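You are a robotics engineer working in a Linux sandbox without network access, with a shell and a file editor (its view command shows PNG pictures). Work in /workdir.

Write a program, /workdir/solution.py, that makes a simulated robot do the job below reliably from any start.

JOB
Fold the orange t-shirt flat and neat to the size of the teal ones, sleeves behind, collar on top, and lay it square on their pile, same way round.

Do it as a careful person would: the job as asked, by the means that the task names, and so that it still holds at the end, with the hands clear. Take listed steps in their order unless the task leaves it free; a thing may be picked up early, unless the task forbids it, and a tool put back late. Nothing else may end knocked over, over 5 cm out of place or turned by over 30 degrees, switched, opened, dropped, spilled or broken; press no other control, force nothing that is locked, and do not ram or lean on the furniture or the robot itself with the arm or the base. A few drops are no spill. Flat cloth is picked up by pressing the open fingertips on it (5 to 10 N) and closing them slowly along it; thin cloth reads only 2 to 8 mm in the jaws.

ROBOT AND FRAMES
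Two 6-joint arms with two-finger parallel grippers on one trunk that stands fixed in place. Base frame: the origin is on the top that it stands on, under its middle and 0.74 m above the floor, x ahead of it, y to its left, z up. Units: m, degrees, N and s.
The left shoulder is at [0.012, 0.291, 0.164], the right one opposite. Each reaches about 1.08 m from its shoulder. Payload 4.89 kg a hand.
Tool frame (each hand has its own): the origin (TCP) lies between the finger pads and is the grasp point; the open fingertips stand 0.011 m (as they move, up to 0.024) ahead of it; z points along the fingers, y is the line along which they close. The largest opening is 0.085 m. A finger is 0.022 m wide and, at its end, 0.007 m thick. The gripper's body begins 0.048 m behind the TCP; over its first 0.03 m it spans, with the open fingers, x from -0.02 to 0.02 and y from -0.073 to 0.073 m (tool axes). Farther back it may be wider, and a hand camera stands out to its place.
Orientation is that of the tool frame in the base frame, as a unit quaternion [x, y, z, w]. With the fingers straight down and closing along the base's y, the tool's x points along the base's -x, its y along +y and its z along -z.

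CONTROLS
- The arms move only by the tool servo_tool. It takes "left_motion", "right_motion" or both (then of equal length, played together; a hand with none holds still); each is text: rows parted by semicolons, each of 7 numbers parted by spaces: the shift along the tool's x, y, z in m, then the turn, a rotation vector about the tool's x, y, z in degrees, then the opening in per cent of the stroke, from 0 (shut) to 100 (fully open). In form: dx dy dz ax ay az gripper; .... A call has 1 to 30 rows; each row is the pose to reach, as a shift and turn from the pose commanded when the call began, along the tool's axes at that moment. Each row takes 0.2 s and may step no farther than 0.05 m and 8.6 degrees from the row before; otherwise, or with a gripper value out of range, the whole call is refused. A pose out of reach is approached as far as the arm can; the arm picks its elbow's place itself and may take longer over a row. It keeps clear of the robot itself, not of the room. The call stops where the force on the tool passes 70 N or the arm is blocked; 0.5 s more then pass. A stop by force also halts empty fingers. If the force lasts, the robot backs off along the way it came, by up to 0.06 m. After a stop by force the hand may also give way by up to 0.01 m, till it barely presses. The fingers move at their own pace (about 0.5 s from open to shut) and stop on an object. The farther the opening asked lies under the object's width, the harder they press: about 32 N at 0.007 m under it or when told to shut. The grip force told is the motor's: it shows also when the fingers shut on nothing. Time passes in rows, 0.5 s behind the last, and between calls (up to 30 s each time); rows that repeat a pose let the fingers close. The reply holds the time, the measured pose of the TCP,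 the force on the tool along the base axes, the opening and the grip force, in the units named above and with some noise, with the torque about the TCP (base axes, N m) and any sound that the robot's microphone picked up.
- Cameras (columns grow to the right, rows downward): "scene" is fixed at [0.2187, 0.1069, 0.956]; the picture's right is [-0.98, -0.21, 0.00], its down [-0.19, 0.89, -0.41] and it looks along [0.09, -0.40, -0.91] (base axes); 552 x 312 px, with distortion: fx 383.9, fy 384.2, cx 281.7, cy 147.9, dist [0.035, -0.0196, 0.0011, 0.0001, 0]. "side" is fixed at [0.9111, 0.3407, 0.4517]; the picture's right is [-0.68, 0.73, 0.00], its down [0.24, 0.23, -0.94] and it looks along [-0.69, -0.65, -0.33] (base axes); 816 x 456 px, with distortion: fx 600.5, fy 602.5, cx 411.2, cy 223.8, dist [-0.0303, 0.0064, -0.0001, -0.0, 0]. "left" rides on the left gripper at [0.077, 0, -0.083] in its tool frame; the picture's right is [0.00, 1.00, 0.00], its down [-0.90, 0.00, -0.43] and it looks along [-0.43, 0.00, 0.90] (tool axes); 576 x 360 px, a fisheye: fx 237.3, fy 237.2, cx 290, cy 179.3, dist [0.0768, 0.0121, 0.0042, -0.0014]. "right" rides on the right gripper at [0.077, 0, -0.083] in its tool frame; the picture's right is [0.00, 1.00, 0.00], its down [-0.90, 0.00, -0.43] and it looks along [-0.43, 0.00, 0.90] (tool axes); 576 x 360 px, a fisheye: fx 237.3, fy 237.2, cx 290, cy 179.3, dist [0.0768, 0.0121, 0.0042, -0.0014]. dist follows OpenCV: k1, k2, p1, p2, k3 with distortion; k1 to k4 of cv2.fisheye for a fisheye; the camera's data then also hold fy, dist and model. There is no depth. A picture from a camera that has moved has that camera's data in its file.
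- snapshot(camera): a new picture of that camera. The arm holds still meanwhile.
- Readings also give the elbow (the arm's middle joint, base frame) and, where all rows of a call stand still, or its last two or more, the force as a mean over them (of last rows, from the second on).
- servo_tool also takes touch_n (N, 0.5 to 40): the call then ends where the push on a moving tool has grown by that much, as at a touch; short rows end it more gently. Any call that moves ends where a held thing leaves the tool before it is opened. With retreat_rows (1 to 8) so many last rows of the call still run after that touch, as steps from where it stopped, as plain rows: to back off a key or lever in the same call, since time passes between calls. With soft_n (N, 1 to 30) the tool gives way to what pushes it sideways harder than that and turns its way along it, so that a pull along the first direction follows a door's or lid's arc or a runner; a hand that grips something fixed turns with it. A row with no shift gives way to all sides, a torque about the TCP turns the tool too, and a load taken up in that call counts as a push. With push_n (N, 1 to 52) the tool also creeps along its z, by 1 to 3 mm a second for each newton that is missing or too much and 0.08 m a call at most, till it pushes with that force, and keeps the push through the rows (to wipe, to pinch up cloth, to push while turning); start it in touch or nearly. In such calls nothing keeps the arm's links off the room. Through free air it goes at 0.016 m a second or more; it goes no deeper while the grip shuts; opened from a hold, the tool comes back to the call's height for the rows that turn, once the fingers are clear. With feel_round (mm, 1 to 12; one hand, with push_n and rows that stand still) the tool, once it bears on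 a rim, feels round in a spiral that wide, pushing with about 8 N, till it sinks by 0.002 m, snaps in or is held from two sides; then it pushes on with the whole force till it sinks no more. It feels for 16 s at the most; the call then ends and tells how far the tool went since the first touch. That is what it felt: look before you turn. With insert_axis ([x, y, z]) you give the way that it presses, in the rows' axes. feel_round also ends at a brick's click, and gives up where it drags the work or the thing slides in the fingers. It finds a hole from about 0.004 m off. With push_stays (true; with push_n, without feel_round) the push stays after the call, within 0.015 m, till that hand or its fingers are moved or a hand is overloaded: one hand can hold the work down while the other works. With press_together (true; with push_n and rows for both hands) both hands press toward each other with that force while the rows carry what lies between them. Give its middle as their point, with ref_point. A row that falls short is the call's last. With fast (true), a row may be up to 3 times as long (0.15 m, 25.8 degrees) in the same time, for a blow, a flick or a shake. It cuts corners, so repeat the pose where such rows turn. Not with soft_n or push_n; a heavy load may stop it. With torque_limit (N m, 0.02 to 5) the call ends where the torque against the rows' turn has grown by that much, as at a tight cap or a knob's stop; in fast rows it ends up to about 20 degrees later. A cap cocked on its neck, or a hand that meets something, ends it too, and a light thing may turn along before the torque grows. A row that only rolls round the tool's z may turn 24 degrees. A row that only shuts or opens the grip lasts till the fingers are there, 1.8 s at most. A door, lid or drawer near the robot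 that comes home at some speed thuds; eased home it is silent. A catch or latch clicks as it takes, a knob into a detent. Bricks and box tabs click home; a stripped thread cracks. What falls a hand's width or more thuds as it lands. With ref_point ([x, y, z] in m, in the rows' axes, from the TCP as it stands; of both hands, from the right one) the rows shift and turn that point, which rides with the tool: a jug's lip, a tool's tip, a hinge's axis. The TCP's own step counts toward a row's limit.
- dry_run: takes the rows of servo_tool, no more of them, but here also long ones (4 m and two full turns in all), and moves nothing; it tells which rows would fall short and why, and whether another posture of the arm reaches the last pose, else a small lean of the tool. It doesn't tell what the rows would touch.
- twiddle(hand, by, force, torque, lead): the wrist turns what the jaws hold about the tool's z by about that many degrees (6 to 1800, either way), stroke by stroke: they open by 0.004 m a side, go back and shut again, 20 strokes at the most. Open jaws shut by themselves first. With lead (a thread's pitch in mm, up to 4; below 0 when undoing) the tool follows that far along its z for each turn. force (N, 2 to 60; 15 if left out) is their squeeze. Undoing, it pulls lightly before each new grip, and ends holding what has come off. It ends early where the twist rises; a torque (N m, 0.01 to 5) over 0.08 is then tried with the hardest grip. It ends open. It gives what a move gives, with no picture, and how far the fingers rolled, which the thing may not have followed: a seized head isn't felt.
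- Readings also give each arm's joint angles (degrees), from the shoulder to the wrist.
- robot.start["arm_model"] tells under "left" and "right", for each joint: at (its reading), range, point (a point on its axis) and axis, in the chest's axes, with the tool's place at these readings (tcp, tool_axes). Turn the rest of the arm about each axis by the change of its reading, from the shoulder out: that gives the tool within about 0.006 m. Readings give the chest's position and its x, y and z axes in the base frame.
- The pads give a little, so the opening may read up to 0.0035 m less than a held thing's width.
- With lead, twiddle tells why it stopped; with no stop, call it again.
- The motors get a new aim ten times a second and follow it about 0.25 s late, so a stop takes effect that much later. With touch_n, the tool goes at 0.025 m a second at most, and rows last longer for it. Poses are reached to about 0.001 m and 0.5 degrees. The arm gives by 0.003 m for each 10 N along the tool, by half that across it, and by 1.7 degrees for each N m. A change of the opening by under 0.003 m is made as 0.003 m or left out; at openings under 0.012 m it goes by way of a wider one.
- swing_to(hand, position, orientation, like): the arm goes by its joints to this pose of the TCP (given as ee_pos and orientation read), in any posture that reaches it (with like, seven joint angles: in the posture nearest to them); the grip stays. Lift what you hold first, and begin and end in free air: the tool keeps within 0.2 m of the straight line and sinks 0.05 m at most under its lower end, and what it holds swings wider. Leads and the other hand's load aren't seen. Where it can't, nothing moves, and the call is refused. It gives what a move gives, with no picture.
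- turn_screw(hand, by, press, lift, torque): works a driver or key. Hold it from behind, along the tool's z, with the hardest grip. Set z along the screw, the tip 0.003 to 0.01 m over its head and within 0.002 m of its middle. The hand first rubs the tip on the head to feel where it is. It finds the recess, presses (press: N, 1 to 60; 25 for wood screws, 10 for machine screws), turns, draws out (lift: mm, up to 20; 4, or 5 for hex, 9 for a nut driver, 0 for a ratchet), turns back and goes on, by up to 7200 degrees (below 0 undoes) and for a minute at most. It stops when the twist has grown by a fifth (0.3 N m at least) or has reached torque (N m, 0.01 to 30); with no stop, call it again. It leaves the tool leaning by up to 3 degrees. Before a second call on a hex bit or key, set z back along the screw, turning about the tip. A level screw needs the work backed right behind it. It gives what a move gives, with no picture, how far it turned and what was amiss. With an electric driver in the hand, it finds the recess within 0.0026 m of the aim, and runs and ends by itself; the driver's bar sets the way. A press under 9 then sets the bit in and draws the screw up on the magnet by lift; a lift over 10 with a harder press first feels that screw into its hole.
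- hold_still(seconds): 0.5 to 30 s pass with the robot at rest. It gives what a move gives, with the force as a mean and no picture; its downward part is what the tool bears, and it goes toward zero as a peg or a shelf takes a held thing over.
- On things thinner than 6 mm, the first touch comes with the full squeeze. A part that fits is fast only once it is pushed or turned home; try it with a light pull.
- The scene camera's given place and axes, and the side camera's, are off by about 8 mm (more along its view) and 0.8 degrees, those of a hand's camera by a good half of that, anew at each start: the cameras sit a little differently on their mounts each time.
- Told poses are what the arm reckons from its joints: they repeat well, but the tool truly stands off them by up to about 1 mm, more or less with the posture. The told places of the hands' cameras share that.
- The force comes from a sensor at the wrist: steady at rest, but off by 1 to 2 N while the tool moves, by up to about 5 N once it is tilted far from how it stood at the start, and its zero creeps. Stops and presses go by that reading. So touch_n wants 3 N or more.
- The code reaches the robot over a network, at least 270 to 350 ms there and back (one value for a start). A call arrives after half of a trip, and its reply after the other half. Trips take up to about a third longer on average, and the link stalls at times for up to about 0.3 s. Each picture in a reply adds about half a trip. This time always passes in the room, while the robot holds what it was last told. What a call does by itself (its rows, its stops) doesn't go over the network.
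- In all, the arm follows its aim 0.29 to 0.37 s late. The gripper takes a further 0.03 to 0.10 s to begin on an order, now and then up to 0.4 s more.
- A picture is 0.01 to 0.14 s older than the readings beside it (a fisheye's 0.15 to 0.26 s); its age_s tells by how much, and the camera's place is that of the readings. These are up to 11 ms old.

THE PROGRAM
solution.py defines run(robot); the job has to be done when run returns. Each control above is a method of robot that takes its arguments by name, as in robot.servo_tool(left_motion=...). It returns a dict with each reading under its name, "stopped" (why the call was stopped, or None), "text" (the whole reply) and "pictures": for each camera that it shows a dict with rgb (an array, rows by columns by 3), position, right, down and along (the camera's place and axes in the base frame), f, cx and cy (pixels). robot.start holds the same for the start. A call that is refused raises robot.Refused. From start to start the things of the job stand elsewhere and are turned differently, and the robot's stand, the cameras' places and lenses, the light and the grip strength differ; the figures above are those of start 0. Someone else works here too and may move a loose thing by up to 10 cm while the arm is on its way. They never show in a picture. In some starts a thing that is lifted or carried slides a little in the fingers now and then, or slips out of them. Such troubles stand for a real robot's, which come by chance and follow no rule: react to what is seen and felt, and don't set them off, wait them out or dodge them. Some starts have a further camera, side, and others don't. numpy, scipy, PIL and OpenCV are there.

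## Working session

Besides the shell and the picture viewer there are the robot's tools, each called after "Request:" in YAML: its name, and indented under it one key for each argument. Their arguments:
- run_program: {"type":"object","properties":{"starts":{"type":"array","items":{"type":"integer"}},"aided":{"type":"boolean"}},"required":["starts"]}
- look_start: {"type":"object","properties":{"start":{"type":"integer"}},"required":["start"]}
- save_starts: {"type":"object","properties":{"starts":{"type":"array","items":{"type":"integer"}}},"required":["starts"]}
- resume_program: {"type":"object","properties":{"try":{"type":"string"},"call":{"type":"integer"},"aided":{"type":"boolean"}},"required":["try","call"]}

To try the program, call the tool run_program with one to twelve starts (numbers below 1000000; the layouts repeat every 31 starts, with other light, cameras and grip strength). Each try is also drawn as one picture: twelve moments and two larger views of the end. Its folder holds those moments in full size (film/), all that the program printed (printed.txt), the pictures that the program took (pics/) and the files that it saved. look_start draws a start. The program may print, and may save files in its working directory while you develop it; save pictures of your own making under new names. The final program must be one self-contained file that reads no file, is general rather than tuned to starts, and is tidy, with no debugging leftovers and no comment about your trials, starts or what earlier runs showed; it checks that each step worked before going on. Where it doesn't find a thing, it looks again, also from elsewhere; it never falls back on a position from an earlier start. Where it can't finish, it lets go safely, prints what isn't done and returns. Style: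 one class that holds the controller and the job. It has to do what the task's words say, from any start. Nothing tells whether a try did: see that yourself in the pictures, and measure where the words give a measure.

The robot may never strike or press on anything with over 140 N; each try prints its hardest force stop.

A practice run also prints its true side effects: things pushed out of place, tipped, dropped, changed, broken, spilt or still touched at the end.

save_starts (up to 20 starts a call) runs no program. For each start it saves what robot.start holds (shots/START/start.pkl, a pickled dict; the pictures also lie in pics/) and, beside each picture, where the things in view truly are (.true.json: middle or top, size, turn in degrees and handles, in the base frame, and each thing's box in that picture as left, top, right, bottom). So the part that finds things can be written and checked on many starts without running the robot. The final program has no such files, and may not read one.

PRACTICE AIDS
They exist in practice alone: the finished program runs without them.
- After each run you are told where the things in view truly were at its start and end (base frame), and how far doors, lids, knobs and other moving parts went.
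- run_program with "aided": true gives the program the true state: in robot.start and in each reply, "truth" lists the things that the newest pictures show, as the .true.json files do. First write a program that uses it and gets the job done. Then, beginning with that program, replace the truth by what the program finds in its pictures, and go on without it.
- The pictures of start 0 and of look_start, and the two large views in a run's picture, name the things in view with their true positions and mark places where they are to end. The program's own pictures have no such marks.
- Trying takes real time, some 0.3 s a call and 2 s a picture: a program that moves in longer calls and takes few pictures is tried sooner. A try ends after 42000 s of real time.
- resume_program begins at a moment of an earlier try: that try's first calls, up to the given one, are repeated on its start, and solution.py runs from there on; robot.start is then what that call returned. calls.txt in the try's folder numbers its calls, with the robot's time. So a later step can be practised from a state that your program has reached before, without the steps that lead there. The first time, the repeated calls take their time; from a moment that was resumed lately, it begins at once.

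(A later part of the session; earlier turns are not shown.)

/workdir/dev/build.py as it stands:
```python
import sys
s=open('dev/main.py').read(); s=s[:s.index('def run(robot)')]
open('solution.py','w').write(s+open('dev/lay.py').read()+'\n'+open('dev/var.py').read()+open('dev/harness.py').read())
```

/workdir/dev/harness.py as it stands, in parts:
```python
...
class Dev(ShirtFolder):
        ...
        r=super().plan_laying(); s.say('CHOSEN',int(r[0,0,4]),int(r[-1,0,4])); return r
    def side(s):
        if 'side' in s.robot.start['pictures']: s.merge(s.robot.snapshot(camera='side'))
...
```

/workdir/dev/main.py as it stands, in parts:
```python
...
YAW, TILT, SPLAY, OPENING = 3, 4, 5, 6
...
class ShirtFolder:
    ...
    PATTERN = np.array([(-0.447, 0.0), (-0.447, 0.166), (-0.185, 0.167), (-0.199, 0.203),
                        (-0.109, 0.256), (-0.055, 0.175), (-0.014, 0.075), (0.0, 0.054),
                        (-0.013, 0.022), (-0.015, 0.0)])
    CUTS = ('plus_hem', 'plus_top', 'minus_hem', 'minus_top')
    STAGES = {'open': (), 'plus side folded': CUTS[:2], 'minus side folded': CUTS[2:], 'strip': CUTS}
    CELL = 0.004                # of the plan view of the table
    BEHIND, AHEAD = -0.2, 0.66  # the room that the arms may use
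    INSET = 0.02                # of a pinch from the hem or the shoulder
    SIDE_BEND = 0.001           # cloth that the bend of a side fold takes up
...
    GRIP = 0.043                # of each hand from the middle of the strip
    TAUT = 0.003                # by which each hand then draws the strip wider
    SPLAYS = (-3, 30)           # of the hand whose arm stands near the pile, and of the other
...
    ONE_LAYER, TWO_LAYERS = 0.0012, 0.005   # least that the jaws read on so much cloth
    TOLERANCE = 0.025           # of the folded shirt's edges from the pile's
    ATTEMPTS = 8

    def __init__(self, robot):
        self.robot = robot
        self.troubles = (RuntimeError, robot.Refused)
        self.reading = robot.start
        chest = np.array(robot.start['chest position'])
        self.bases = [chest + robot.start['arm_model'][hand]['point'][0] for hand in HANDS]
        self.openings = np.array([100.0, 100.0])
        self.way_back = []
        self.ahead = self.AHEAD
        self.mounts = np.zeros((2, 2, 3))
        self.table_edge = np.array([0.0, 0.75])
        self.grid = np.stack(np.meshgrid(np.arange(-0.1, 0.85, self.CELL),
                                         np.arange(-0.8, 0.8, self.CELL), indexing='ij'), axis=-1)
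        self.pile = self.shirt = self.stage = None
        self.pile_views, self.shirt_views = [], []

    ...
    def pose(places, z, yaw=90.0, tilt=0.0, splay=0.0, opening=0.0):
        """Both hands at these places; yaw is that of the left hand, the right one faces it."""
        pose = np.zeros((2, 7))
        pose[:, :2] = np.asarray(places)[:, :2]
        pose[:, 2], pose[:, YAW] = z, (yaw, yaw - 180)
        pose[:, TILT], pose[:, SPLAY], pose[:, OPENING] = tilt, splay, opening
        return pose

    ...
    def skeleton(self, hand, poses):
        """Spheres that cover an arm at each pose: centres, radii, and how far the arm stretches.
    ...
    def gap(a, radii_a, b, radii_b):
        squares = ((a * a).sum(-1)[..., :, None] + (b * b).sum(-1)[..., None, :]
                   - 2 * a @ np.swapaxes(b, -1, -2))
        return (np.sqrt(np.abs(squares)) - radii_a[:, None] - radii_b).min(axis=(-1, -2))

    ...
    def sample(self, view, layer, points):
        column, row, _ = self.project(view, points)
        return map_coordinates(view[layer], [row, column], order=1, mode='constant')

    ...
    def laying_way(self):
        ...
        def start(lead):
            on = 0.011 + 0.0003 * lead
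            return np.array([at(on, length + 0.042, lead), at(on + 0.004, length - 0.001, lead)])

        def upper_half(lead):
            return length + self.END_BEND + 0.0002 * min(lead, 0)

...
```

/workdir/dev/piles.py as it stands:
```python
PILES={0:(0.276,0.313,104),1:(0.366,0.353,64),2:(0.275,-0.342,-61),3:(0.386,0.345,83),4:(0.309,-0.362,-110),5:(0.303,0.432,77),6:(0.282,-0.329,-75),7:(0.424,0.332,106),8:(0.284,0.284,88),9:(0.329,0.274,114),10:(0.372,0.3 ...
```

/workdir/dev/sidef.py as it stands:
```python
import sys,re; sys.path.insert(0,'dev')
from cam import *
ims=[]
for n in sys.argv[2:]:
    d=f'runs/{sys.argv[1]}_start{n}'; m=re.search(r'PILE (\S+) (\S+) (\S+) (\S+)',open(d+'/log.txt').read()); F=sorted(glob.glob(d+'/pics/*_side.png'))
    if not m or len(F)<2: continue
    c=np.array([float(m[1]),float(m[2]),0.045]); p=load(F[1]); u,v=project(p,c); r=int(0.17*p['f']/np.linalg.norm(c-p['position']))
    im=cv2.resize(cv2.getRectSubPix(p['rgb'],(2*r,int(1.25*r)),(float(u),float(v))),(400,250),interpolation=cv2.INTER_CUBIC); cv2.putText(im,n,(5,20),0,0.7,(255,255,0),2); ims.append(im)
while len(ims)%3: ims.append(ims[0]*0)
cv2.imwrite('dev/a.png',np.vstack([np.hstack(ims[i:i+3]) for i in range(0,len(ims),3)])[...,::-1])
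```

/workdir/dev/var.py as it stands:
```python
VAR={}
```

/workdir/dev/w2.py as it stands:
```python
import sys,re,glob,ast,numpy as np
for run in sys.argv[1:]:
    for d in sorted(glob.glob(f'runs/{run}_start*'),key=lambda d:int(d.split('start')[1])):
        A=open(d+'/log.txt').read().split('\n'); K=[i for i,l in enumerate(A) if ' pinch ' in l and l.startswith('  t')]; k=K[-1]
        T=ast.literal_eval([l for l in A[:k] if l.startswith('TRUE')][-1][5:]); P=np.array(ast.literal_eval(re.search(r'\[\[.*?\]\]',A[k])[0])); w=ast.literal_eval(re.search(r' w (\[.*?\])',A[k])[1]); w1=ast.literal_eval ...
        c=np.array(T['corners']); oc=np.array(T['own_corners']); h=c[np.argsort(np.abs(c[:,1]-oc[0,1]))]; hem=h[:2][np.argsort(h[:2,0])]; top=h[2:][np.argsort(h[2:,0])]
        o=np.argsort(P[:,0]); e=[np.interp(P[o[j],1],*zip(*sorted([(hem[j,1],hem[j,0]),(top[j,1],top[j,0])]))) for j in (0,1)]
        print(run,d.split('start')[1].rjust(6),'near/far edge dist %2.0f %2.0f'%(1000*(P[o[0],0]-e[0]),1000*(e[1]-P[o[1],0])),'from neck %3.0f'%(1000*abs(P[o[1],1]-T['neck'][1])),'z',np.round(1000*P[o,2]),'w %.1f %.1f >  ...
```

Request:
run_program:
  starts: [93000,94166,95294,96460,97602,98750,99891,101039,102192,103330,104476,105628]
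  aided: true

```text
start 93000: the program ran to its end; ended at 108 s after 50 calls; force stops 0; side effects: none; picture: runs/025_start93000/film.png
truly, at the start (base frame, m): orange t-shirt middle [0.293, -0.129, 0.002], its own corners (two of the hem, then the upper outer ends) [[0.388, 0.14, 0.002], [0.068, 0.047, 0.002], [0.083, -0.309, 0.003], [0.567, -0.168, 0.003]], the middle of its top edge [0.349, -0.324, 0.002], 100% lying open
truly, at the end (base frame, m): orange t-shirt middle [0.29, 0.314, 0.057], its own corners (two of the hem, then the upper outer ends) [[0.199, 0.264, 0.044], [0.214, 0.326, 0.052], [0.254, 0.25, 0.065], [0.242, 0.326, 0.055]], the middle of its top edge [0.182, 0.29, 0.045], 26% lying open; folded teal t-shirt middle [0.276, 0.313, 0.031], turned 104.0 degrees; folded teal t-shirt middle [0.274, 0.315, 0.01], turned 101.0 degrees
The shirt lies folded on the pile.

start 94166: the program ran to its end; ended at 103 s after 50 calls; force stops 0; side effects: none; picture: runs/025_start94166/film.png
truly, at the start (base frame, m): orange t-shirt middle [0.234, -0.113, 0.002], its own corners (two of the hem, then the upper outer ends) [[0.414, 0.108, 0.002], [0.082, 0.128, 0.002], [-0.025, -0.212, 0.003], [0.478, -0.243, 0.003]], the middle of its top edge [0.221, -0.315, 0.002], 100% lying open
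truly, at the end (base frame, m): orange t-shirt middle [0.285, 0.326, 0.061], its own corners (two of the hem, then the upper outer ends) [[0.24, 0.303, 0.045], [0.206, 0.359, 0.047], [0.228, 0.282, 0.063], [0.235, 0.319, 0.05]], the middle of its top edge [0.189, 0.335, 0.043], 26% lying open; folded teal t-shirt middle [0.269, 0.324, 0.031], turned 91.0 degrees; folded teal t-shirt middle [0.27, 0.333, 0.01], turned 88.0 degrees
The shirt lies folded on the pile.

start 95294: the program ran to its end; ended at 104 s after 50 calls; force stops 0; side effects: none; picture: runs/025_start95294/film.png
truly, at the start (base frame, m): orange t-shirt middle [0.293, -0.129, 0.002], its own corners (two of the hem, then the upper outer ends) [[0.388, 0.14, 0.002], [0.068, 0.047, 0.002], [0.082, -0.309, 0.003], [0.567, -0.169, 0.003]], the middle of its top edge [0.349, -0.324, 0.002], 100% lying open
truly, at the end (base frame, m): orange t-shirt middle [0.29, 0.312, 0.056], its own corners (two of the hem, then the upper outer ends) [[0.213, 0.284, 0.048], [0.206, 0.318, 0.051], [0.249, 0.253, 0.072], [0.21, 0.342, 0.053]], the middle of its top edge [0.188, 0.293, 0.045], 26% lying open; folded teal t-shirt middle [0.276, 0.313, 0.031], turned 104.0 degrees; folded teal t-shirt middle [0.274, 0.315, 0.01], turned 101.0 degrees
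The shirt lies folded on the pile.

start 96460: the program ran to its end; ended at 108 s after 50 calls; force stops 0; side effects: none; picture: runs/025_start96460/film.png
truly, at the start (base frame, m): orange t-shirt middle [0.234, -0.113, 0.002], its own corners (two of the hem, then the upper outer ends) [[0.414, 0.108, 0.002], [0.082, 0.128, 0.002], [-0.025, -0.212, 0.003], [0.478, -0.243, 0.003]], the middle of its top edge [0.221, -0.315, 0.002], 100% lying open
truly, at the end (base frame, m): orange t-shirt middle [0.29, 0.325, 0.059], its own corners (two of the hem, then the upper outer ends) [[0.243, 0.264, 0.054], [0.208, 0.349, 0.055], [0.235, 0.278, 0.059], [0.248, 0.325, 0.047]], the middle of its top edge [0.18, 0.324, 0.043], 27% lying open; folded teal t-shirt middle [0.269, 0.324, 0.031], turned 91.0 degrees; folded teal t-shirt middle [0.27, 0.333, 0.01], turned 88.0 degrees
The shirt lies folded on the pile.

start 97602: the program ran to its end; ended at 105 s after 51 calls; force stops 0; side effects: none; picture: runs/025_start97602/film.png
truly, at the start (base frame, m): orange t-shirt middle [0.319, -0.108, 0.002], its own corners (two of the hem, then the upper outer ends) [[0.499, 0.113, 0.002], [0.166, 0.133, 0.002], [0.06, -0.208, 0.003], [0.564, -0.237, 0.003]], the middle of its top edge [0.307, -0.311, 0.002], 100% lying open
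truly, at the end (base frame, m): orange t-shirt middle [0.302, 0.307, 0.058], its own corners (two of the hem, then the upper outer ends) [[0.2, 0.336, 0.046], [0.246, 0.363, 0.061], [0.24, 0.285, 0.07], [0.288, 0.382, 0.054]], the middle of its top edge [0.203, 0.353, 0.044], 26% lying open; folded teal t-shirt middle [0.289, 0.316, 0.031], turned 62.0 degrees; folded teal t-shirt middle [0.296, 0.318, 0.01], turned 59.0 degrees
The shirt lies folded on the pile.

start 98750: the program ran to its end; ended at 110 s after 50 calls; force stops 0; side effects: none; picture: runs/025_start98750/film.png
truly, at the start (base frame, m): orange t-shirt middle [0.317, -0.014, 0.002], its own corners (two of the hem, then the upper outer ends) [[0.513, 0.193, 0.002], [0.183, 0.237, 0.002], [0.052, -0.094, 0.003], [0.552, -0.161, 0.003]], the middle of its top edge [0.29, -0.215, 0.002], 100% lying open; folded teal t-shirt middle [0.305, 0.378, 0.031], turned 108.0 degrees; folded teal t-shirt middle [0.303, 0.383, 0.01], turned 106.0 degrees
truly, at the end (base frame, m): orange t-shirt middle [0.318, 0.379, 0.056], its own corners (two of the hem, then the upper outer ends) [[0.241, 0.314, 0.045], [0.241, 0.389, 0.056], [0.281, 0.318, 0.072], [0.272, 0.397, 0.056]], the middle of its top edge [0.215, 0.347, 0.043], 27% lying open; folded teal t-shirt middle [0.305, 0.378, 0.031], turned 108.0 degrees; folded teal t-shirt middle [0.303, 0.383, 0.01], turned 106.0 degrees
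The shirt lies folded on the pile.

start 99891: the program ran to its end; ended at 109 s after 50 calls; force stops 0; side effects: none; picture: runs/025_start99891/film.png
truly, at the start (base frame, m): orange t-shirt middle [0.284, -0.086, 0.002], its own corners (two of the hem, then the upper outer ends) [[0.422, 0.163, 0.002], [0.091, 0.124, 0.002], [0.047, -0.229, 0.003], [0.548, -0.17, 0.003]], the middle of its top edge [0.307, -0.287, 0.002], 100% lying open
truly, at the end (base frame, m): orange t-shirt middle [0.343, 0.276, 0.054], its own corners (two of the hem, then the upper outer ends) [[0.263, 0.219, 0.049], [0.252, 0.262, 0.05], [0.318, 0.206, 0.058], [0.293, 0.296, 0.058]], the middle of its top edge [0.239, 0.23, 0.043], 28% lying open; folded teal t-shirt middle [0.329, 0.274, 0.031], turned 114.0 degrees; folded teal t-shirt middle [0.326, 0.283, 0.01], turned 111.0 degrees
The shirt lies folded on the pile.

start 101039: the program ran to its end; ended at 111 s after 50 calls; force stops 0; side effects: none; picture: runs/025_start101039/film.png
truly, at the start (base frame, m): orange t-shirt middle [0.247, -0.108, 0.002], its own corners (two of the hem, then the upper outer ends) [[0.435, 0.107, 0.002], [0.103, 0.138, 0.002], [-0.014, -0.199, 0.003], [0.488, -0.245, 0.003]], the middle of its top edge [0.229, -0.31, 0.002], 100% lying open; folded teal t-shirt middle [0.372, 0.305, 0.031], turned 112.0 degrees; folded teal t-shirt middle [0.37, 0.312, 0.01], turned 109.0 degrees
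truly, at the end (base frame, m): orange t-shirt middle [0.385, 0.306, 0.058], its own corners (two of the hem, then the upper outer ends) [[0.318, 0.268, 0.048], [0.315, 0.29, 0.053], [0.364, 0.239, 0.068], [0.322, 0.342, 0.061]], the middle of its top edge [0.28, 0.271, 0.043], 27% lying open; folded teal t-shirt middle [0.372, 0.305, 0.031], turned 112.0 degrees; folded teal t-shirt middle [0.37, 0.312, 0.01], turned 109.0 degrees
The shirt lies folded on the pile.

start 102192: the program ran to its end; ended at 109 s after 50 calls; force stops 0; side effects: none; picture: runs/025_start102192/film.png
truly, at the start (base frame, m): orange t-shirt middle [0.237, -0.069, 0.002], its own corners (two of the hem, then the upper outer ends) [[0.429, 0.142, 0.002], [0.099, 0.18, 0.002], [-0.027, -0.154, 0.003], [0.475, -0.212, 0.003]], the middle of its top edge [0.214, -0.271, 0.002], 100% lying open; folded teal t-shirt middle [0.348, 0.378, 0.031], turned 116.0 degrees; folded teal t-shirt middle [0.346, 0.389, 0.01], turned 114.0 degrees
truly, at the end (base frame, m): orange t-shirt middle [0.361, 0.387, 0.056], its own corners (two of the hem, then the upper outer ends) [[0.298, 0.328, 0.052], [0.269, 0.38, 0.051], [0.336, 0.324, 0.072], [0.318, 0.362, 0.048]], the middle of its top edge [0.258, 0.34, 0.043], 28% lying open; folded teal t-shirt middle [0.348, 0.378, 0.031], turned 116.0 degrees; folded teal t-shirt middle [0.346, 0.389, 0.01], turned 114.0 degrees
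The shirt lies folded on the pile.

start 103330: the program ran to its end; ended at 108 s after 50 calls; force stops 0; side effects: none; picture: runs/025_start103330/film.png
truly, at the start (base frame, m): orange t-shirt middle [0.27, -0.126, 0.002], its own corners (two of the hem, then the upper outer ends) [[0.503, 0.039, 0.002], [0.188, 0.147, 0.002], [-0.006, -0.152, 0.003], [0.471, -0.316, 0.003]], the middle of its top edge [0.204, -0.318, 0.002], 100% lying open; folded teal t-shirt middle [0.424, 0.332, 0.031], turned 106.0 degrees; folded teal t-shirt middle [0.422, 0.335, 0.01], turned 104.0 degrees
truly, at the end (base frame, m): orange t-shirt middle [0.437, 0.335, 0.058], its own corners (two of the hem, then the upper outer ends) [[0.376, 0.316, 0.045], [0.37, 0.335, 0.056], [0.391, 0.282, 0.068], [0.4, 0.329, 0.055]], the middle of its top edge [0.331, 0.302, 0.043], 27% lying open; folded teal t-shirt middle [0.424, 0.332, 0.031], turned 106.0 degrees; folded teal t-shirt middle [0.422, 0.335, 0.01], turned 104.0 degrees
The shirt lies folded on the pile.

start 104476: the program ran to its end; ended at 112 s after 50 calls; force stops 0; side effects: none; picture: runs/025_start104476/film.png
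truly, at the start (base frame, m): orange t-shirt middle [0.23, 0.081, 0.002], its own corners (two of the hem, then the upper outer ends) [[0.077, -0.16, 0.002], [0.41, -0.14, 0.002], [0.475, 0.211, 0.003], [-0.029, 0.181, 0.003]], the middle of its top edge [0.218, 0.284, 0.002], 100% lying open; folded teal t-shirt middle [0.282, -0.329, 0.031], turned -75.0 degrees; folded teal t-shirt middle [0.285, -0.331, 0.01], turned -78.0 degrees
truly, at the end (base frame, m): orange t-shirt middle [0.261, -0.334, 0.058], its own corners (two of the hem, then the upper outer ends) [[0.334, -0.286, 0.047], [0.351, -0.331, 0.057], [0.287, -0.279, 0.057], [0.322, -0.362, 0.065]], the middle of its top edge [0.374, -0.31, 0.043], 27% lying open; folded teal t-shirt middle [0.282, -0.329, 0.031], turned -75.0 degrees; folded teal t-shirt middle [0.285, -0.331, 0.01], turned -78.0 degrees
The shirt lies folded on the pile.

start 105628: the program ran to its end; ended at 104 s after 50 calls; force stops 0; side effects: none; picture: runs/025_start105628/film.png
truly, at the start (base frame, m): orange t-shirt middle [0.233, -0.059, 0.002], its own corners (two of the hem, then the upper outer ends) [[0.405, 0.168, 0.002], [0.073, 0.177, 0.002], [-0.022, -0.167, 0.003], [0.482, -0.18, 0.003]], the middle of its top edge [0.228, -0.262, 0.002], 100% lying open; folded teal t-shirt middle [0.346, 0.378, 0.031], turned 79.0 degrees; folded teal t-shirt middle [0.349, 0.39, 0.01], turned 76.0 degrees
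truly, at the end (base frame, m): orange t-shirt middle [0.358, 0.376, 0.058], its own corners (two of the hem, then the upper outer ends) [[0.265, 0.33, 0.043], [0.29, 0.394, 0.052], [0.299, 0.336, 0.077], [0.327, 0.417, 0.059]], the middle of its top edge [0.254, 0.405, 0.043], 26% lying open; folded teal t-shirt middle [0.346, 0.378, 0.031], turned 79.0 degrees; folded teal t-shirt middle [0.349, 0.39, 0.01], turned 76.0 degrees
The shirt lies folded on the pile.
```

```bash
cd /workdir; python dev/w2.py 025 | cut -c1-11,56-90 | paste - -; python dev/meas.py 025; grep -h OVERHANG runs/025*/log.txt | tr '\n' ' '
```

```text
025  93000 . 30.] w 7.2 5.6 > 7.2 5.6 yaw 178 	025  94166 . 30.] w 7.9 7.2 > 7.9 6.8 yaw 178 
025  95294 . 30.] w 8.4 6.7 > 7.1 6.3 yaw 178 	025  96460 . 30.] w 8.4 8.4 > 7.6 7.2 yaw 178 
025  97602 . 31.] w 8.0 8.4 > 7.2 8.4 yaw 176 	025  98750 . 30.] w 7.2 8.4 > 7.2 8.1 yaw 179 
025  99891 . 30.] w 8.4 6.3 > 7.6 6.3 yaw 178 	025 101039 . 29.] w 7.2 7.2 > 7.2 6.4 yaw 179 
025 102192 . 29.] w 8.7 8.0 > 8.0 7.6 yaw 179 	025 103330 . 30.] w 8.4 8.4 > 7.2 7.2 yaw 179 
025 104476 . 28.] w 7.6 7.2 > 7.6 6.8 yaw 182 	025 105628 . 30.] w 8.3 8.6 > 7.9 7.9 yaw 179 
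 93000 L0  u -114 109 v  -89  90 size 219x180 an -2 W 163 171 179 fill 91 z79 neck 97 -0 44 45 
 94166 L19 u -121 110 v -108  90 size 230x198 an -2 W 178 191 193 fill 88 z85 neck 80 -12 44 45 
 95294 L0  u -126 107 v -104  93 size 229x198 an -3 W 168 186 197 fill 86 z79 neck 90 -2 45 45 
 96460 L19 u -128 100 v  -98  94 size 228x192 an -1 W 173 189 182 fill 85 z84 neck 89 -2 44 45 
 97602 L14 u -115 108 v  -92  94 size 220x186 an -2 W 165 176 185 fill 88 z81 neck 93 8 45 45 
 98750 L15 u -114 110 v  -99  96 size 224x195 an  0 W 165 185 195 fill 86 z80 neck 95 2 44 35 
 99891 L9  u -109 113 v  -81  98 size 222x179 an  0 W 163 173 178 fill 90 z73 neck 100 4 34 40 
101039 L10 u -103 113 v  -91  90 size 216x181 an  0 W 154 169 181 fill 87 z83 neck 98 -3 24 35 
102192 L16 u -116 110 v -102  87 size 226x189 an  0 W 173 180 189 fill 90 z77 neck 98 -5 25 20 
103330 L7  u -110 112 v  -93  96 size 222x189 an -1 W 167 177 188 fill 88 z82 neck 98 3 14 25 
104476 L6  u -127 103 v  -95  87 size 226x176 an -4 W 161 173 175 fill 90 z89 neck 94 -5 0 40 
105628 L11 u -124 105 v  -99  99 size 227x198 an -1 W 165 182 188 fill 79 z86 neck 95 -9 25 45 
mean [-117.  108.  -96.   93.  224.  188.   -1.  166.  179.  186.   87.]
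OVERHANG [-1.  4.  6.  2.] OVERHANG [-6.  8.  0. 10.] OVERHANG [-4.  4.  1.  6.] OVERHANG [-6. 20.  2.  3.] OVERHANG [-5.  8.  9.  6.] OVERHANG [-9.  5.  4. -1.] OVERHANG [-16.   5.   1.   8.] OVERHANG [-13.   7.   9.   1.] OVERHANG [-7.  8.  9.  4.] OVERHANG [-9.  6.  5. -3.] OVERHANG [-11.   7.  11.   6.] OVERHANG [-2.  6.  8. -3.] 
```

View /workdir/dev/a.png

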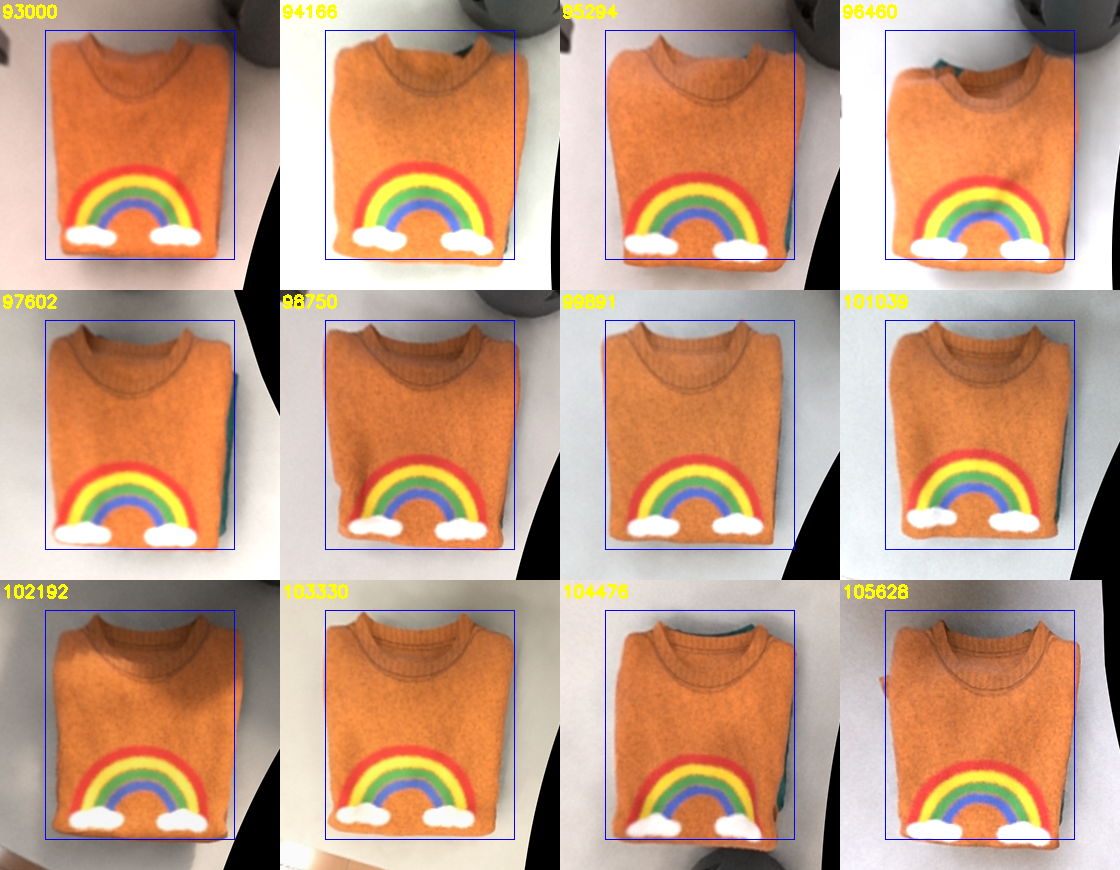

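```bash
cd /workdir && python dev/sidef.py 025 93000 94166 95294 96460 97602 98750 99891 101039 102192 103330 104476 105628
```

```text
(no output)
```

View /workdir/dev/a.png

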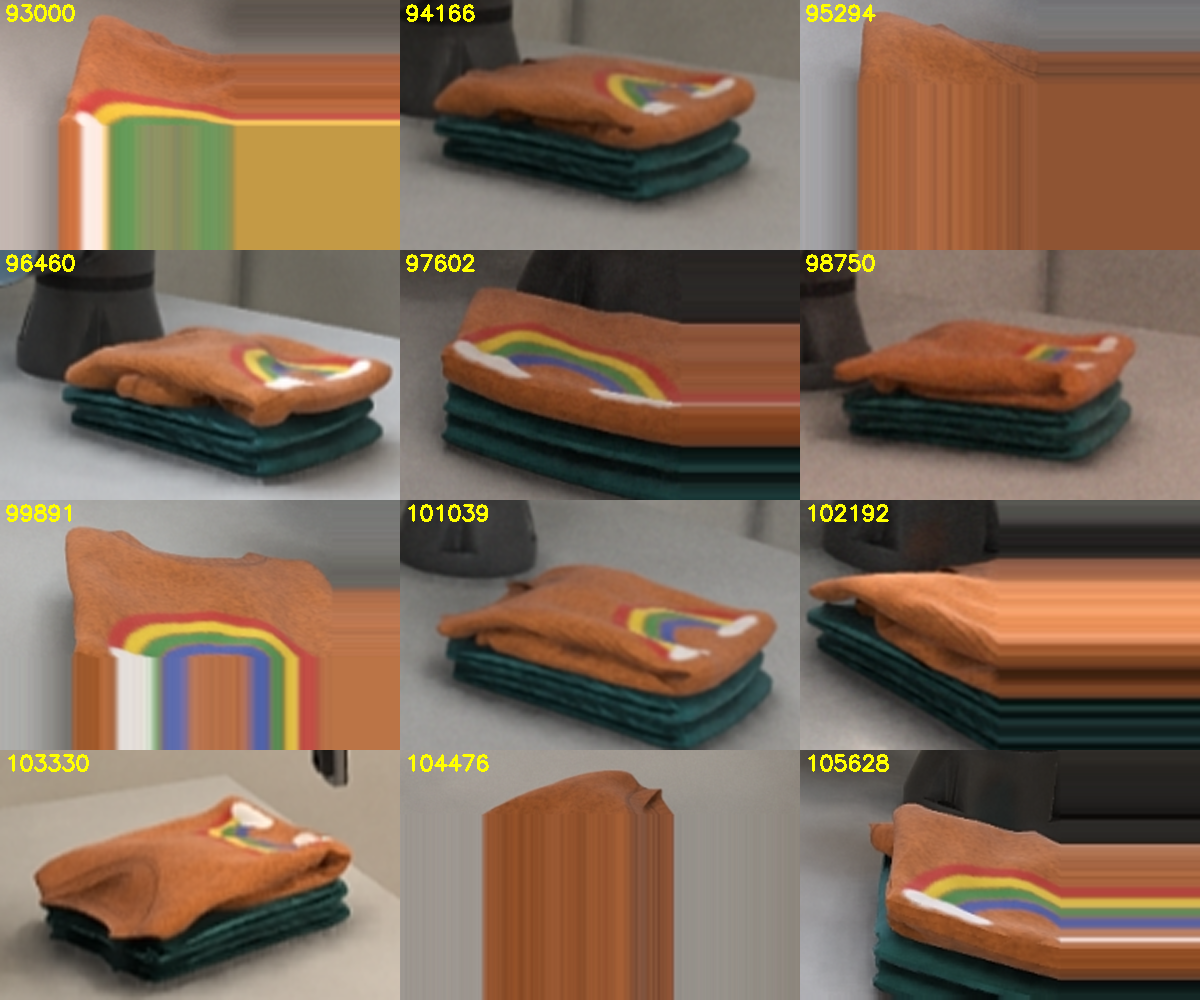

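```bash
cd /workdir && python - <<'E'
s=open('dev/main.py').read()
def rep(a,b):
    global s
    assert s.count(a)==1,(a,s.count(a)); s=s.replace(a,b)
rep("on = 0.011 + 0.0003 * lead","on = 0.0075 + 0.00038 * lead")
rep("self.END_BEND + 0.0002 * min(lead, 0)","self.END_BEND + 0.00028 * min(lead, 0)")
rep("SIDE_BEND = 0.001           #","SIDE_BEND = 0.0015          #")
rep("self.troubles = (RuntimeError, robot.Refused)","self.troubles = (RuntimeError, ValueError, robot.Refused)")
rep("    ONE_LAYER, TWO_LAYERS = 0.0012, 0.005   # least that the jaws read on so much cloth\n","    ONE_LAYER = 0.0012          # the least that the jaws read on a pinch of one layer\n    TWO_LAYERS = 0.005          # and on a pinch of two\n")
open('dev/main.py','w').write(s)
E
sed -n 28,52p dev/main.py; sed -n '/def across/,$p' dev/main.py; awk 'length>115' dev/main.py; python -m pyflakes dev/main.py 2>&1 | head; wc -l dev/main.py; python dev/mock2.py 0 2 4 6 9 19 | grep -v "^  " ; python dev/rnd.py 5 30 2>&1 | tail -4 | cut -c1-200
```

```text
FINGERS_DOWN = Rotation.from_euler('x', 180, degrees=True)


class ShirtFolder:
    # Half the outline of a t-shirt at scale 1, from the middle of the hem to the back of the neck.
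    PATTERN = np.array([(-0.447, 0.0), (-0.447, 0.166), (-0.185, 0.167), (-0.199, 0.203),
                        (-0.109, 0.256), (-0.055, 0.175), (-0.014, 0.075), (0.0, 0.054),
                        (-0.013, 0.022), (-0.015, 0.0)])
    CUTS = ('plus_hem', 'plus_top', 'minus_hem', 'minus_top')
    STAGES = {'open': (), 'plus side folded': CUTS[:2], 'minus side folded': CUTS[2:], 'strip': CUTS}
    CELL = 0.004                # of the plan view of the table
    BEHIND, AHEAD = -0.2, 0.66  # the room that the arms may use
    INSET = 0.02                # of a pinch from the hem or the shoulder
    SIDE_BEND = 0.0015          # cloth that the bend of a side fold takes up
    END_BEND = 0.015            # cloth that the bend across the middle takes up
    GRIP = 0.043                # of each hand from the middle of the strip
    TAUT = 0.003                # by which each hand then draws the strip wider
    SPLAYS = (-3, 30)           # of the hand whose arm stands near the pile, and of the other
    GATHER = (7, 9)             # more splay of these hands, which keeps the hanging ends from flaring
    ONE_LAYER = 0.0012          # the least that the jaws read on a pinch of one layer
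    TWO_LAYERS = 0.005          # and on a pinch of two
    TOLERANCE = 0.025           # of the folded shirt's edges from the pile's
    ATTEMPTS = 8

    def __init__(self, robot):
    def across(self, middle, z, yaw, tilt=0.0, spread=TAUT, gather=1.0):
        """The hands side by side about a middle, as they hold the strip.

        Their wrists lean apart, and both away from the arm that stands near the pile, which turns
        that arm's shoulder out of the way of the hanging cloth.
        """
        places = middle + np.outer(SIDES, (self.GRIP + spread) * self.heading(yaw))
        splays = self.SPLAYS + gather * np.array(self.GATHER)
        return self.pose(places, z, yaw, tilt, splays if self.pile['y'] > 0 else splays[::-1])

    def backed_out(self, pose):
        return self.shifted(pose, [self.rotation(hand, pose[hand]).apply(-0.055 * UP) for hand in (0, 1)])

    def shoulder_gap(self, pose):
        """How far the arms' shoulders, at this pose, stay from a strip that hangs at the collar end."""
        edge = self.place(self.pile, 0.0, np.linspace(-1, 1, 9) * self.pile['plus_top'])
        cloth = np.vstack([edge + z * UP for z in np.linspace(0, 0.2, 9)])
        arms = [self.skeleton(hand, pose[hand, None]) for hand in (0, 1)]
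        return min(self.gap(centres[0, :17], radii[:17], cloth, np.zeros(len(cloth))) for centres, radii, _ in arms)

    def laying_way(self):
        """How far from its collar to hold the strip, and the poses that then lay it on the pile.

        A positive lead has the fingers point back along the cloth. The collar end touches down with
        as little lead as keeps the arms out of its way. The less lead they allow at the other end,
        the sooner and the higher they stop, as the cloth then curves out from the fingers.
        """
        pile, length = self.pile, self.pile['length']
        yaw = (pile['angle'] + 90) % 180
        sense = -np.sign(self.heading(yaw - 90) @ self.heading(pile['angle']))
        off_centre = -0.003 * np.sign(pile['y']) * self.heading(yaw)

        def at(on, over, lead, gather=1.0):
            middle = self.place(pile, -on, 0.0) + off_centre
            return self.across(middle, pile['z'] + 0.011 + over, yaw, sense * lead, gather=gather)

        def start(lead):
            on = 0.0075 + 0.00038 * lead
            return np.array([at(on, length + 0.042, lead), at(on + 0.004, length - 0.001, lead)])

        def upper_half(lead):
            return length + self.END_BEND + 0.00028 * min(lead, 0)

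        def end(lead):
            return at(upper_half(lead) - 0.039 + 0.00054 * lead, 0.054 - 0.00033 * lead, lead, gather=0.25)

        def fits(lead):
            return self.least_slack(start(lead)) >= 0 and self.shoulder_gap(start(lead)[1]) > 0.03

        def room(lead):
            return min(0, self.least_slack(np.array([end(lead), self.backed_out(end(lead))])))

        first = next(filter(fits, range(15, 45, 5)), 45) if sense > 0 else 0
        last = max(range(45, -56, -5), key=room)
        halfway = at(length / 2 - 0.01, length / 2 + 0.019, (first + max(last, 0)) / 2)
        return upper_half(last), [*start(first), halfway, end(last)]

    def hang_over_pile(self):
        """Carries the hanging strip to the pile's collar end, and after the pile if that has moved."""
        for _ in range(4):
            before, here, start = self.pile, self.now(), self.laying_way()[1][0]
            via = start[:, :3].mean(axis=0) * [0, 0.7, 1] + 0.39 * X
            turning = zip(np.linspace(here[:, :3].mean(axis=0), via, 9), np.linspace(here[0, YAW], start[0, YAW], 9))
            self.carry(*[self.across(place, via[2], yaw) for place, yaw in turning][1:], start,
                       step=0.035, paired=True)
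            if not self.find_pile(self.look()):
                self.carry(self.across(via, via[2], start[0, YAW]), paired=True)
                self.find_pile(self.look())
            elif self.distance(before, self.pile) < 0.02:
                return
        raise RuntimeError('the pile was lost from view')

    def plan_laying(self):
        """The rows that lay the hanging strip down; they stop a little short where room is lacking."""
        _, (_, *way, end) = self.laying_way()
        for short in np.outer((0, 0.012, 0.024, 0.036), self.heading(self.pile['angle']) + 0.7 * UP):
            with suppress(RuntimeError):
                return self.plan(*way, self.shifted(end, short), step=0.03, paired=True)
        raise RuntimeError('the arms have no room over the pile')

    def lay_on_pile(self):
        """Lifts the strip across its middle and lays it on the pile, the hem half below."""
        self.study_pile()
        upper_half, way = self.laying_way()

        def grip():
            strip = self.squared(self.shirt)
            yaw = (self.pile['angle'] + 90) % 180 + self.wrapped(strip['angle'] - self.pile['angle'])
            return self.across(self.place(strip, -upper_half, 0.0), 0.036, yaw, spread=0, gather=0)

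        self.move(self.shifted(grip(), 0.17 * UP + np.outer(SIDES, 0.1 * Y), 100))
        self.pinch(grip, 65, 9, refine=False)
        self.check_hold(self.TWO_LAYERS)
        middle, yaw = self.now()[:, :3].mean(axis=0), self.now()[0, YAW]
        self.carry(self.across(middle, 0.1, yaw, gather=0), self.across(middle, way[0][0, 2], yaw), paired=True)
        self.hang_over_pile()
        self.play(self.plan_laying())
        self.stage, self.way_back = 'laid', []
        here = self.shifted(self.now(), 0, 28)
        self.move(here, here, here, self.backed_out(here), step=0.03, paired=True)
        self.move(self.shifted(self.now(), 0.07 * UP + np.outer(SIDES, 0.04 * self.heading(here[0, YAW])), 100))

    # ---------------------------------------------------------------- the job

    def recognise(self, expected):
        """Looks at the shirt, also from elsewhere, till it shows the expected stage or another."""
        for pose in (None, *self.lookouts()):
            if pose is not None:
                self.move(pose)
            views = self.look()
            if any(self.find_shirt(views, stage) for stage in dict.fromkeys((expected, *self.STAGES))):
                return
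        raise RuntimeError('the shirt does not lie smooth')

    def packet_overhang(self):
        """How far the orange reaches past the pile at its collar, its fold and its two sides."""
        pile = self.pile
        cover, known = self.plan_view(self.view_pile(), 'orange', pile['z'] + 0.032)
        parts = label((cover > 0.5) & known & self.on_table())[0]
        cells = self.grid[np.isin(parts, parts[(self.silhouette(pile) > 0) & (parts > 0)])]
        if not len(cells):
            raise RuntimeError('it is not seen there')
        ways = np.array([self.heading(pile['angle'] + turn)[:2] for turn in (0, 180, 90, 270)]).T
        return (cells @ ways).max(axis=0) - (self.outline(pile)[:, :2] @ ways).max(axis=0)

    def check_packet(self):
        """Checks from above that the folded shirt has the pile's size and lies within its edges."""
        overhang = self.packet_overhang()
        for what, off in (('an edge', overhang), ('its size', overhang.reshape(2, 2).sum(axis=1))):
            if np.abs(off).max() > self.TOLERANCE:
                raise RuntimeError(f'{what} is off by {np.abs(off).max():.3f} m')

    def fold(self):
        """Takes the step that the shirt's stage calls for, and takes it again if it fails."""
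        steps = {'open': self.fold_far_side, 'plus side folded': self.fold_near_side,
                 'minus side folded': self.fold_near_side, 'strip': self.lay_on_pile}
        for _ in range(self.ATTEMPTS):
            try:
                expected = steps[self.stage]()
            except self.troubles as trouble:
                print(f'A step failed: {trouble}')
                self.let_go()
                expected = self.stage
            if self.stage == 'laid':
                return
            self.recognise(expected)
        raise RuntimeError('the steps keep failing')

    def do_job(self):
        try:
            self.survey()
            self.fold()
            self.check_packet()
        except self.troubles as trouble:
            self.let_go()
            rest = 'does not lie neatly' if self.stage == 'laid' else 'is not folded and laid'
            print(f'Not done: the shirt {rest} on the pile, as {trouble}.')
        else:
            print('The shirt lies folded on the pile.')


def run(robot):
    ShirtFolder(robot).do_job()
            offsets = [weight * self.sample(view, colour + '_edge', points) for view, weight in zip(views, weights)]
        return min(self.gap(centres[0, :17], radii[:17], cloth, np.zeros(len(cloth))) for centres, radii, _ in arms)
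            turning = zip(np.linspace(here[:, :3].mean(axis=0), via, 9), np.linspace(here[0, YAW], start[0, YAW], 9))
python3.13: No module named pyflakes
836 dev/main.py
0 ok t 67 calls 25 snaps 22 cpu 7
2 ok t 67 calls 25 snaps 22 cpu 8
4 ok t 66 calls 25 snaps 22 cpu 7
6 ok t 67 calls 25 snaps 22 cpu 9
9 ok t 66 calls 25 snaps 22 cpu 7
19 ok t 67 calls 25 snaps 22 cpu 8
  File "/workdir/dev/rnd.py", line 10, in laying_way
    w=super().laying_way(); s.lead=w[-1][0,TILT]; return w
                                   ~~~~~^^^^^^^^
TypeError: list indices must be integers or slices, not tuple
```

```bash
cd /workdir && sed -i 's/s.lead=w\[-1\]\[0,TILT\]/s.lead=w[1][-1][0,TILT]/' dev/rnd.py && python - <<'E'
s=open('dev/main.py').read()
def rep(a,b):
    global s
    assert s.count(a)==1,(a,s.count(a)); s=s.replace(a,b)
rep("""            offsets = [weight * self.sample(view, colour + '_edge', points) for view, weight in zip(views, weights)]
""","""            offsets = [weight * self.sample(view, colour + '_edge', points)
                       for view, weight in zip(views, weights)]
""")
rep("""        arms = [self.skeleton(hand, pose[hand, None]) for hand in (0, 1)]
        return min(self.gap(centres[0, :17], radii[:17], cloth, np.zeros(len(cloth))) for centres, radii, _ in arms)
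""","""        arms = [self.skeleton(hand, pose[hand, None])[:2] for hand in (0, 1)]
        return min(self.gap(centres[0, :17], radii[:17], cloth, np.zeros(1)) for centres, radii in arms)
""")
rep("""            turning = zip(np.linspace(here[:, :3].mean(axis=0), via, 9), np.linspace(here[0, YAW], start[0, YAW], 9))
""","""            turning = zip(np.linspace(here[:, :3].mean(axis=0), via, 9),
                          np.linspace(here[0, YAW], start[0, YAW], 9))
""")
open('dev/main.py','w').write(s)
h=open('dev/harness.py').read()
h=h.replace("    def side(s):","""    FAIL=0; holds=0
    def check_hold(s,*a):
        s.holds+=1
        if s.holds==s.FAIL: raise RuntimeError('pretended weak hold')
        super().check_hold(*a)
    def side(s):""")
open('dev/harness.py','w').write(h)
E
echo 'VAR={1:dict(FAIL=1),3:dict(FAIL=3),13:dict(FAIL=6),12:dict(FAIL=7),7:dict(FAIL=2),9:dict(FAIL=4)}' > dev/var.py
python dev/rnd.py 5 30 2>&1 | tail -32 | cut -c1-70 | paste - - ; python dev/build.py; python -c "
for L,k in zip((1,3,13,12,7,9,2,4,6,19,5,18),range(3500,4000,37)): print(L+31*k,end=',')"
```

```text
Traceback (most recent call last):	  File "/workdir/dev/rnd.py", line 18, in <module>
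AttributeError: 'G' object has no attribute 'roll'	
108501,109650,110807,111953,113095,114244,115384,116533,117682,118842,119975,121135,
```

```bash
cd /workdir && sed -i 's/f\.roll/0/' dev/rnd.py && python dev/rnd.py 5 30 2>&1 | tail -32 | cut -c1-70 | paste - -
```

```text
0 0.353 0.274 63 ok lead 45.0 roll 0	16 0.334 0.310 63 ok lead 45.0 roll 0
5 0.302 0.422 118 ok lead 15.0 roll 0	14 0.412 0.306 90 ok lead 45.0 roll 0
14 0.360 0.294 113 ok lead 35.0 roll 0	2 0.335 -0.400 -106 ok lead 20.0 roll 0
18 0.263 0.480 60 ok lead 45.0 roll 0	17 0.339 0.309 79 ok lead 45.0 roll 0
3 0.287 0.361 87 ok lead 45.0 roll 0	8 0.302 0.332 108 ok lead 45.0 roll 0
7 0.303 0.250 116 ok lead 45.0 roll 0	4 0.358 -0.364 -63 ok lead 20.0 roll 0
5 0.360 0.403 104 ok lead 30.0 roll 0	18 0.383 0.462 73 ok lead 45.0 roll 0
14 0.385 0.330 83 ok lead 45.0 roll 0	1 0.295 0.332 108 ok lead 45.0 roll 0
0 0.370 0.340 120 ok lead 20.0 roll 0	15 0.406 0.375 103 ok lead 30.0 roll 0
19 0.360 0.309 118 ok lead 25.0 roll 0	9 0.332 0.288 85 ok lead 45.0 roll 0
12 0.426 0.308 119 ok lead 15.0 roll 0	6 0.355 -0.309 -96 ok lead 15.0 roll 0
2 0.356 -0.327 -88 ok lead 15.0 roll 0	6 0.309 -0.349 -114 ok lead 30.0 roll 0
16 0.340 0.311 60 ok lead 45.0 roll 0	2 0.288 -0.406 -67 ok lead 55.0 roll 0
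8 0.380 0.385 80 ok lead 45.0 roll 0	10 0.332 0.326 104 ok lead 45.0 roll 0
5 0.386 0.379 62 ok lead 45.0 roll 0	6 0.270 -0.314 -117 ok lead 55.0 roll 0
```

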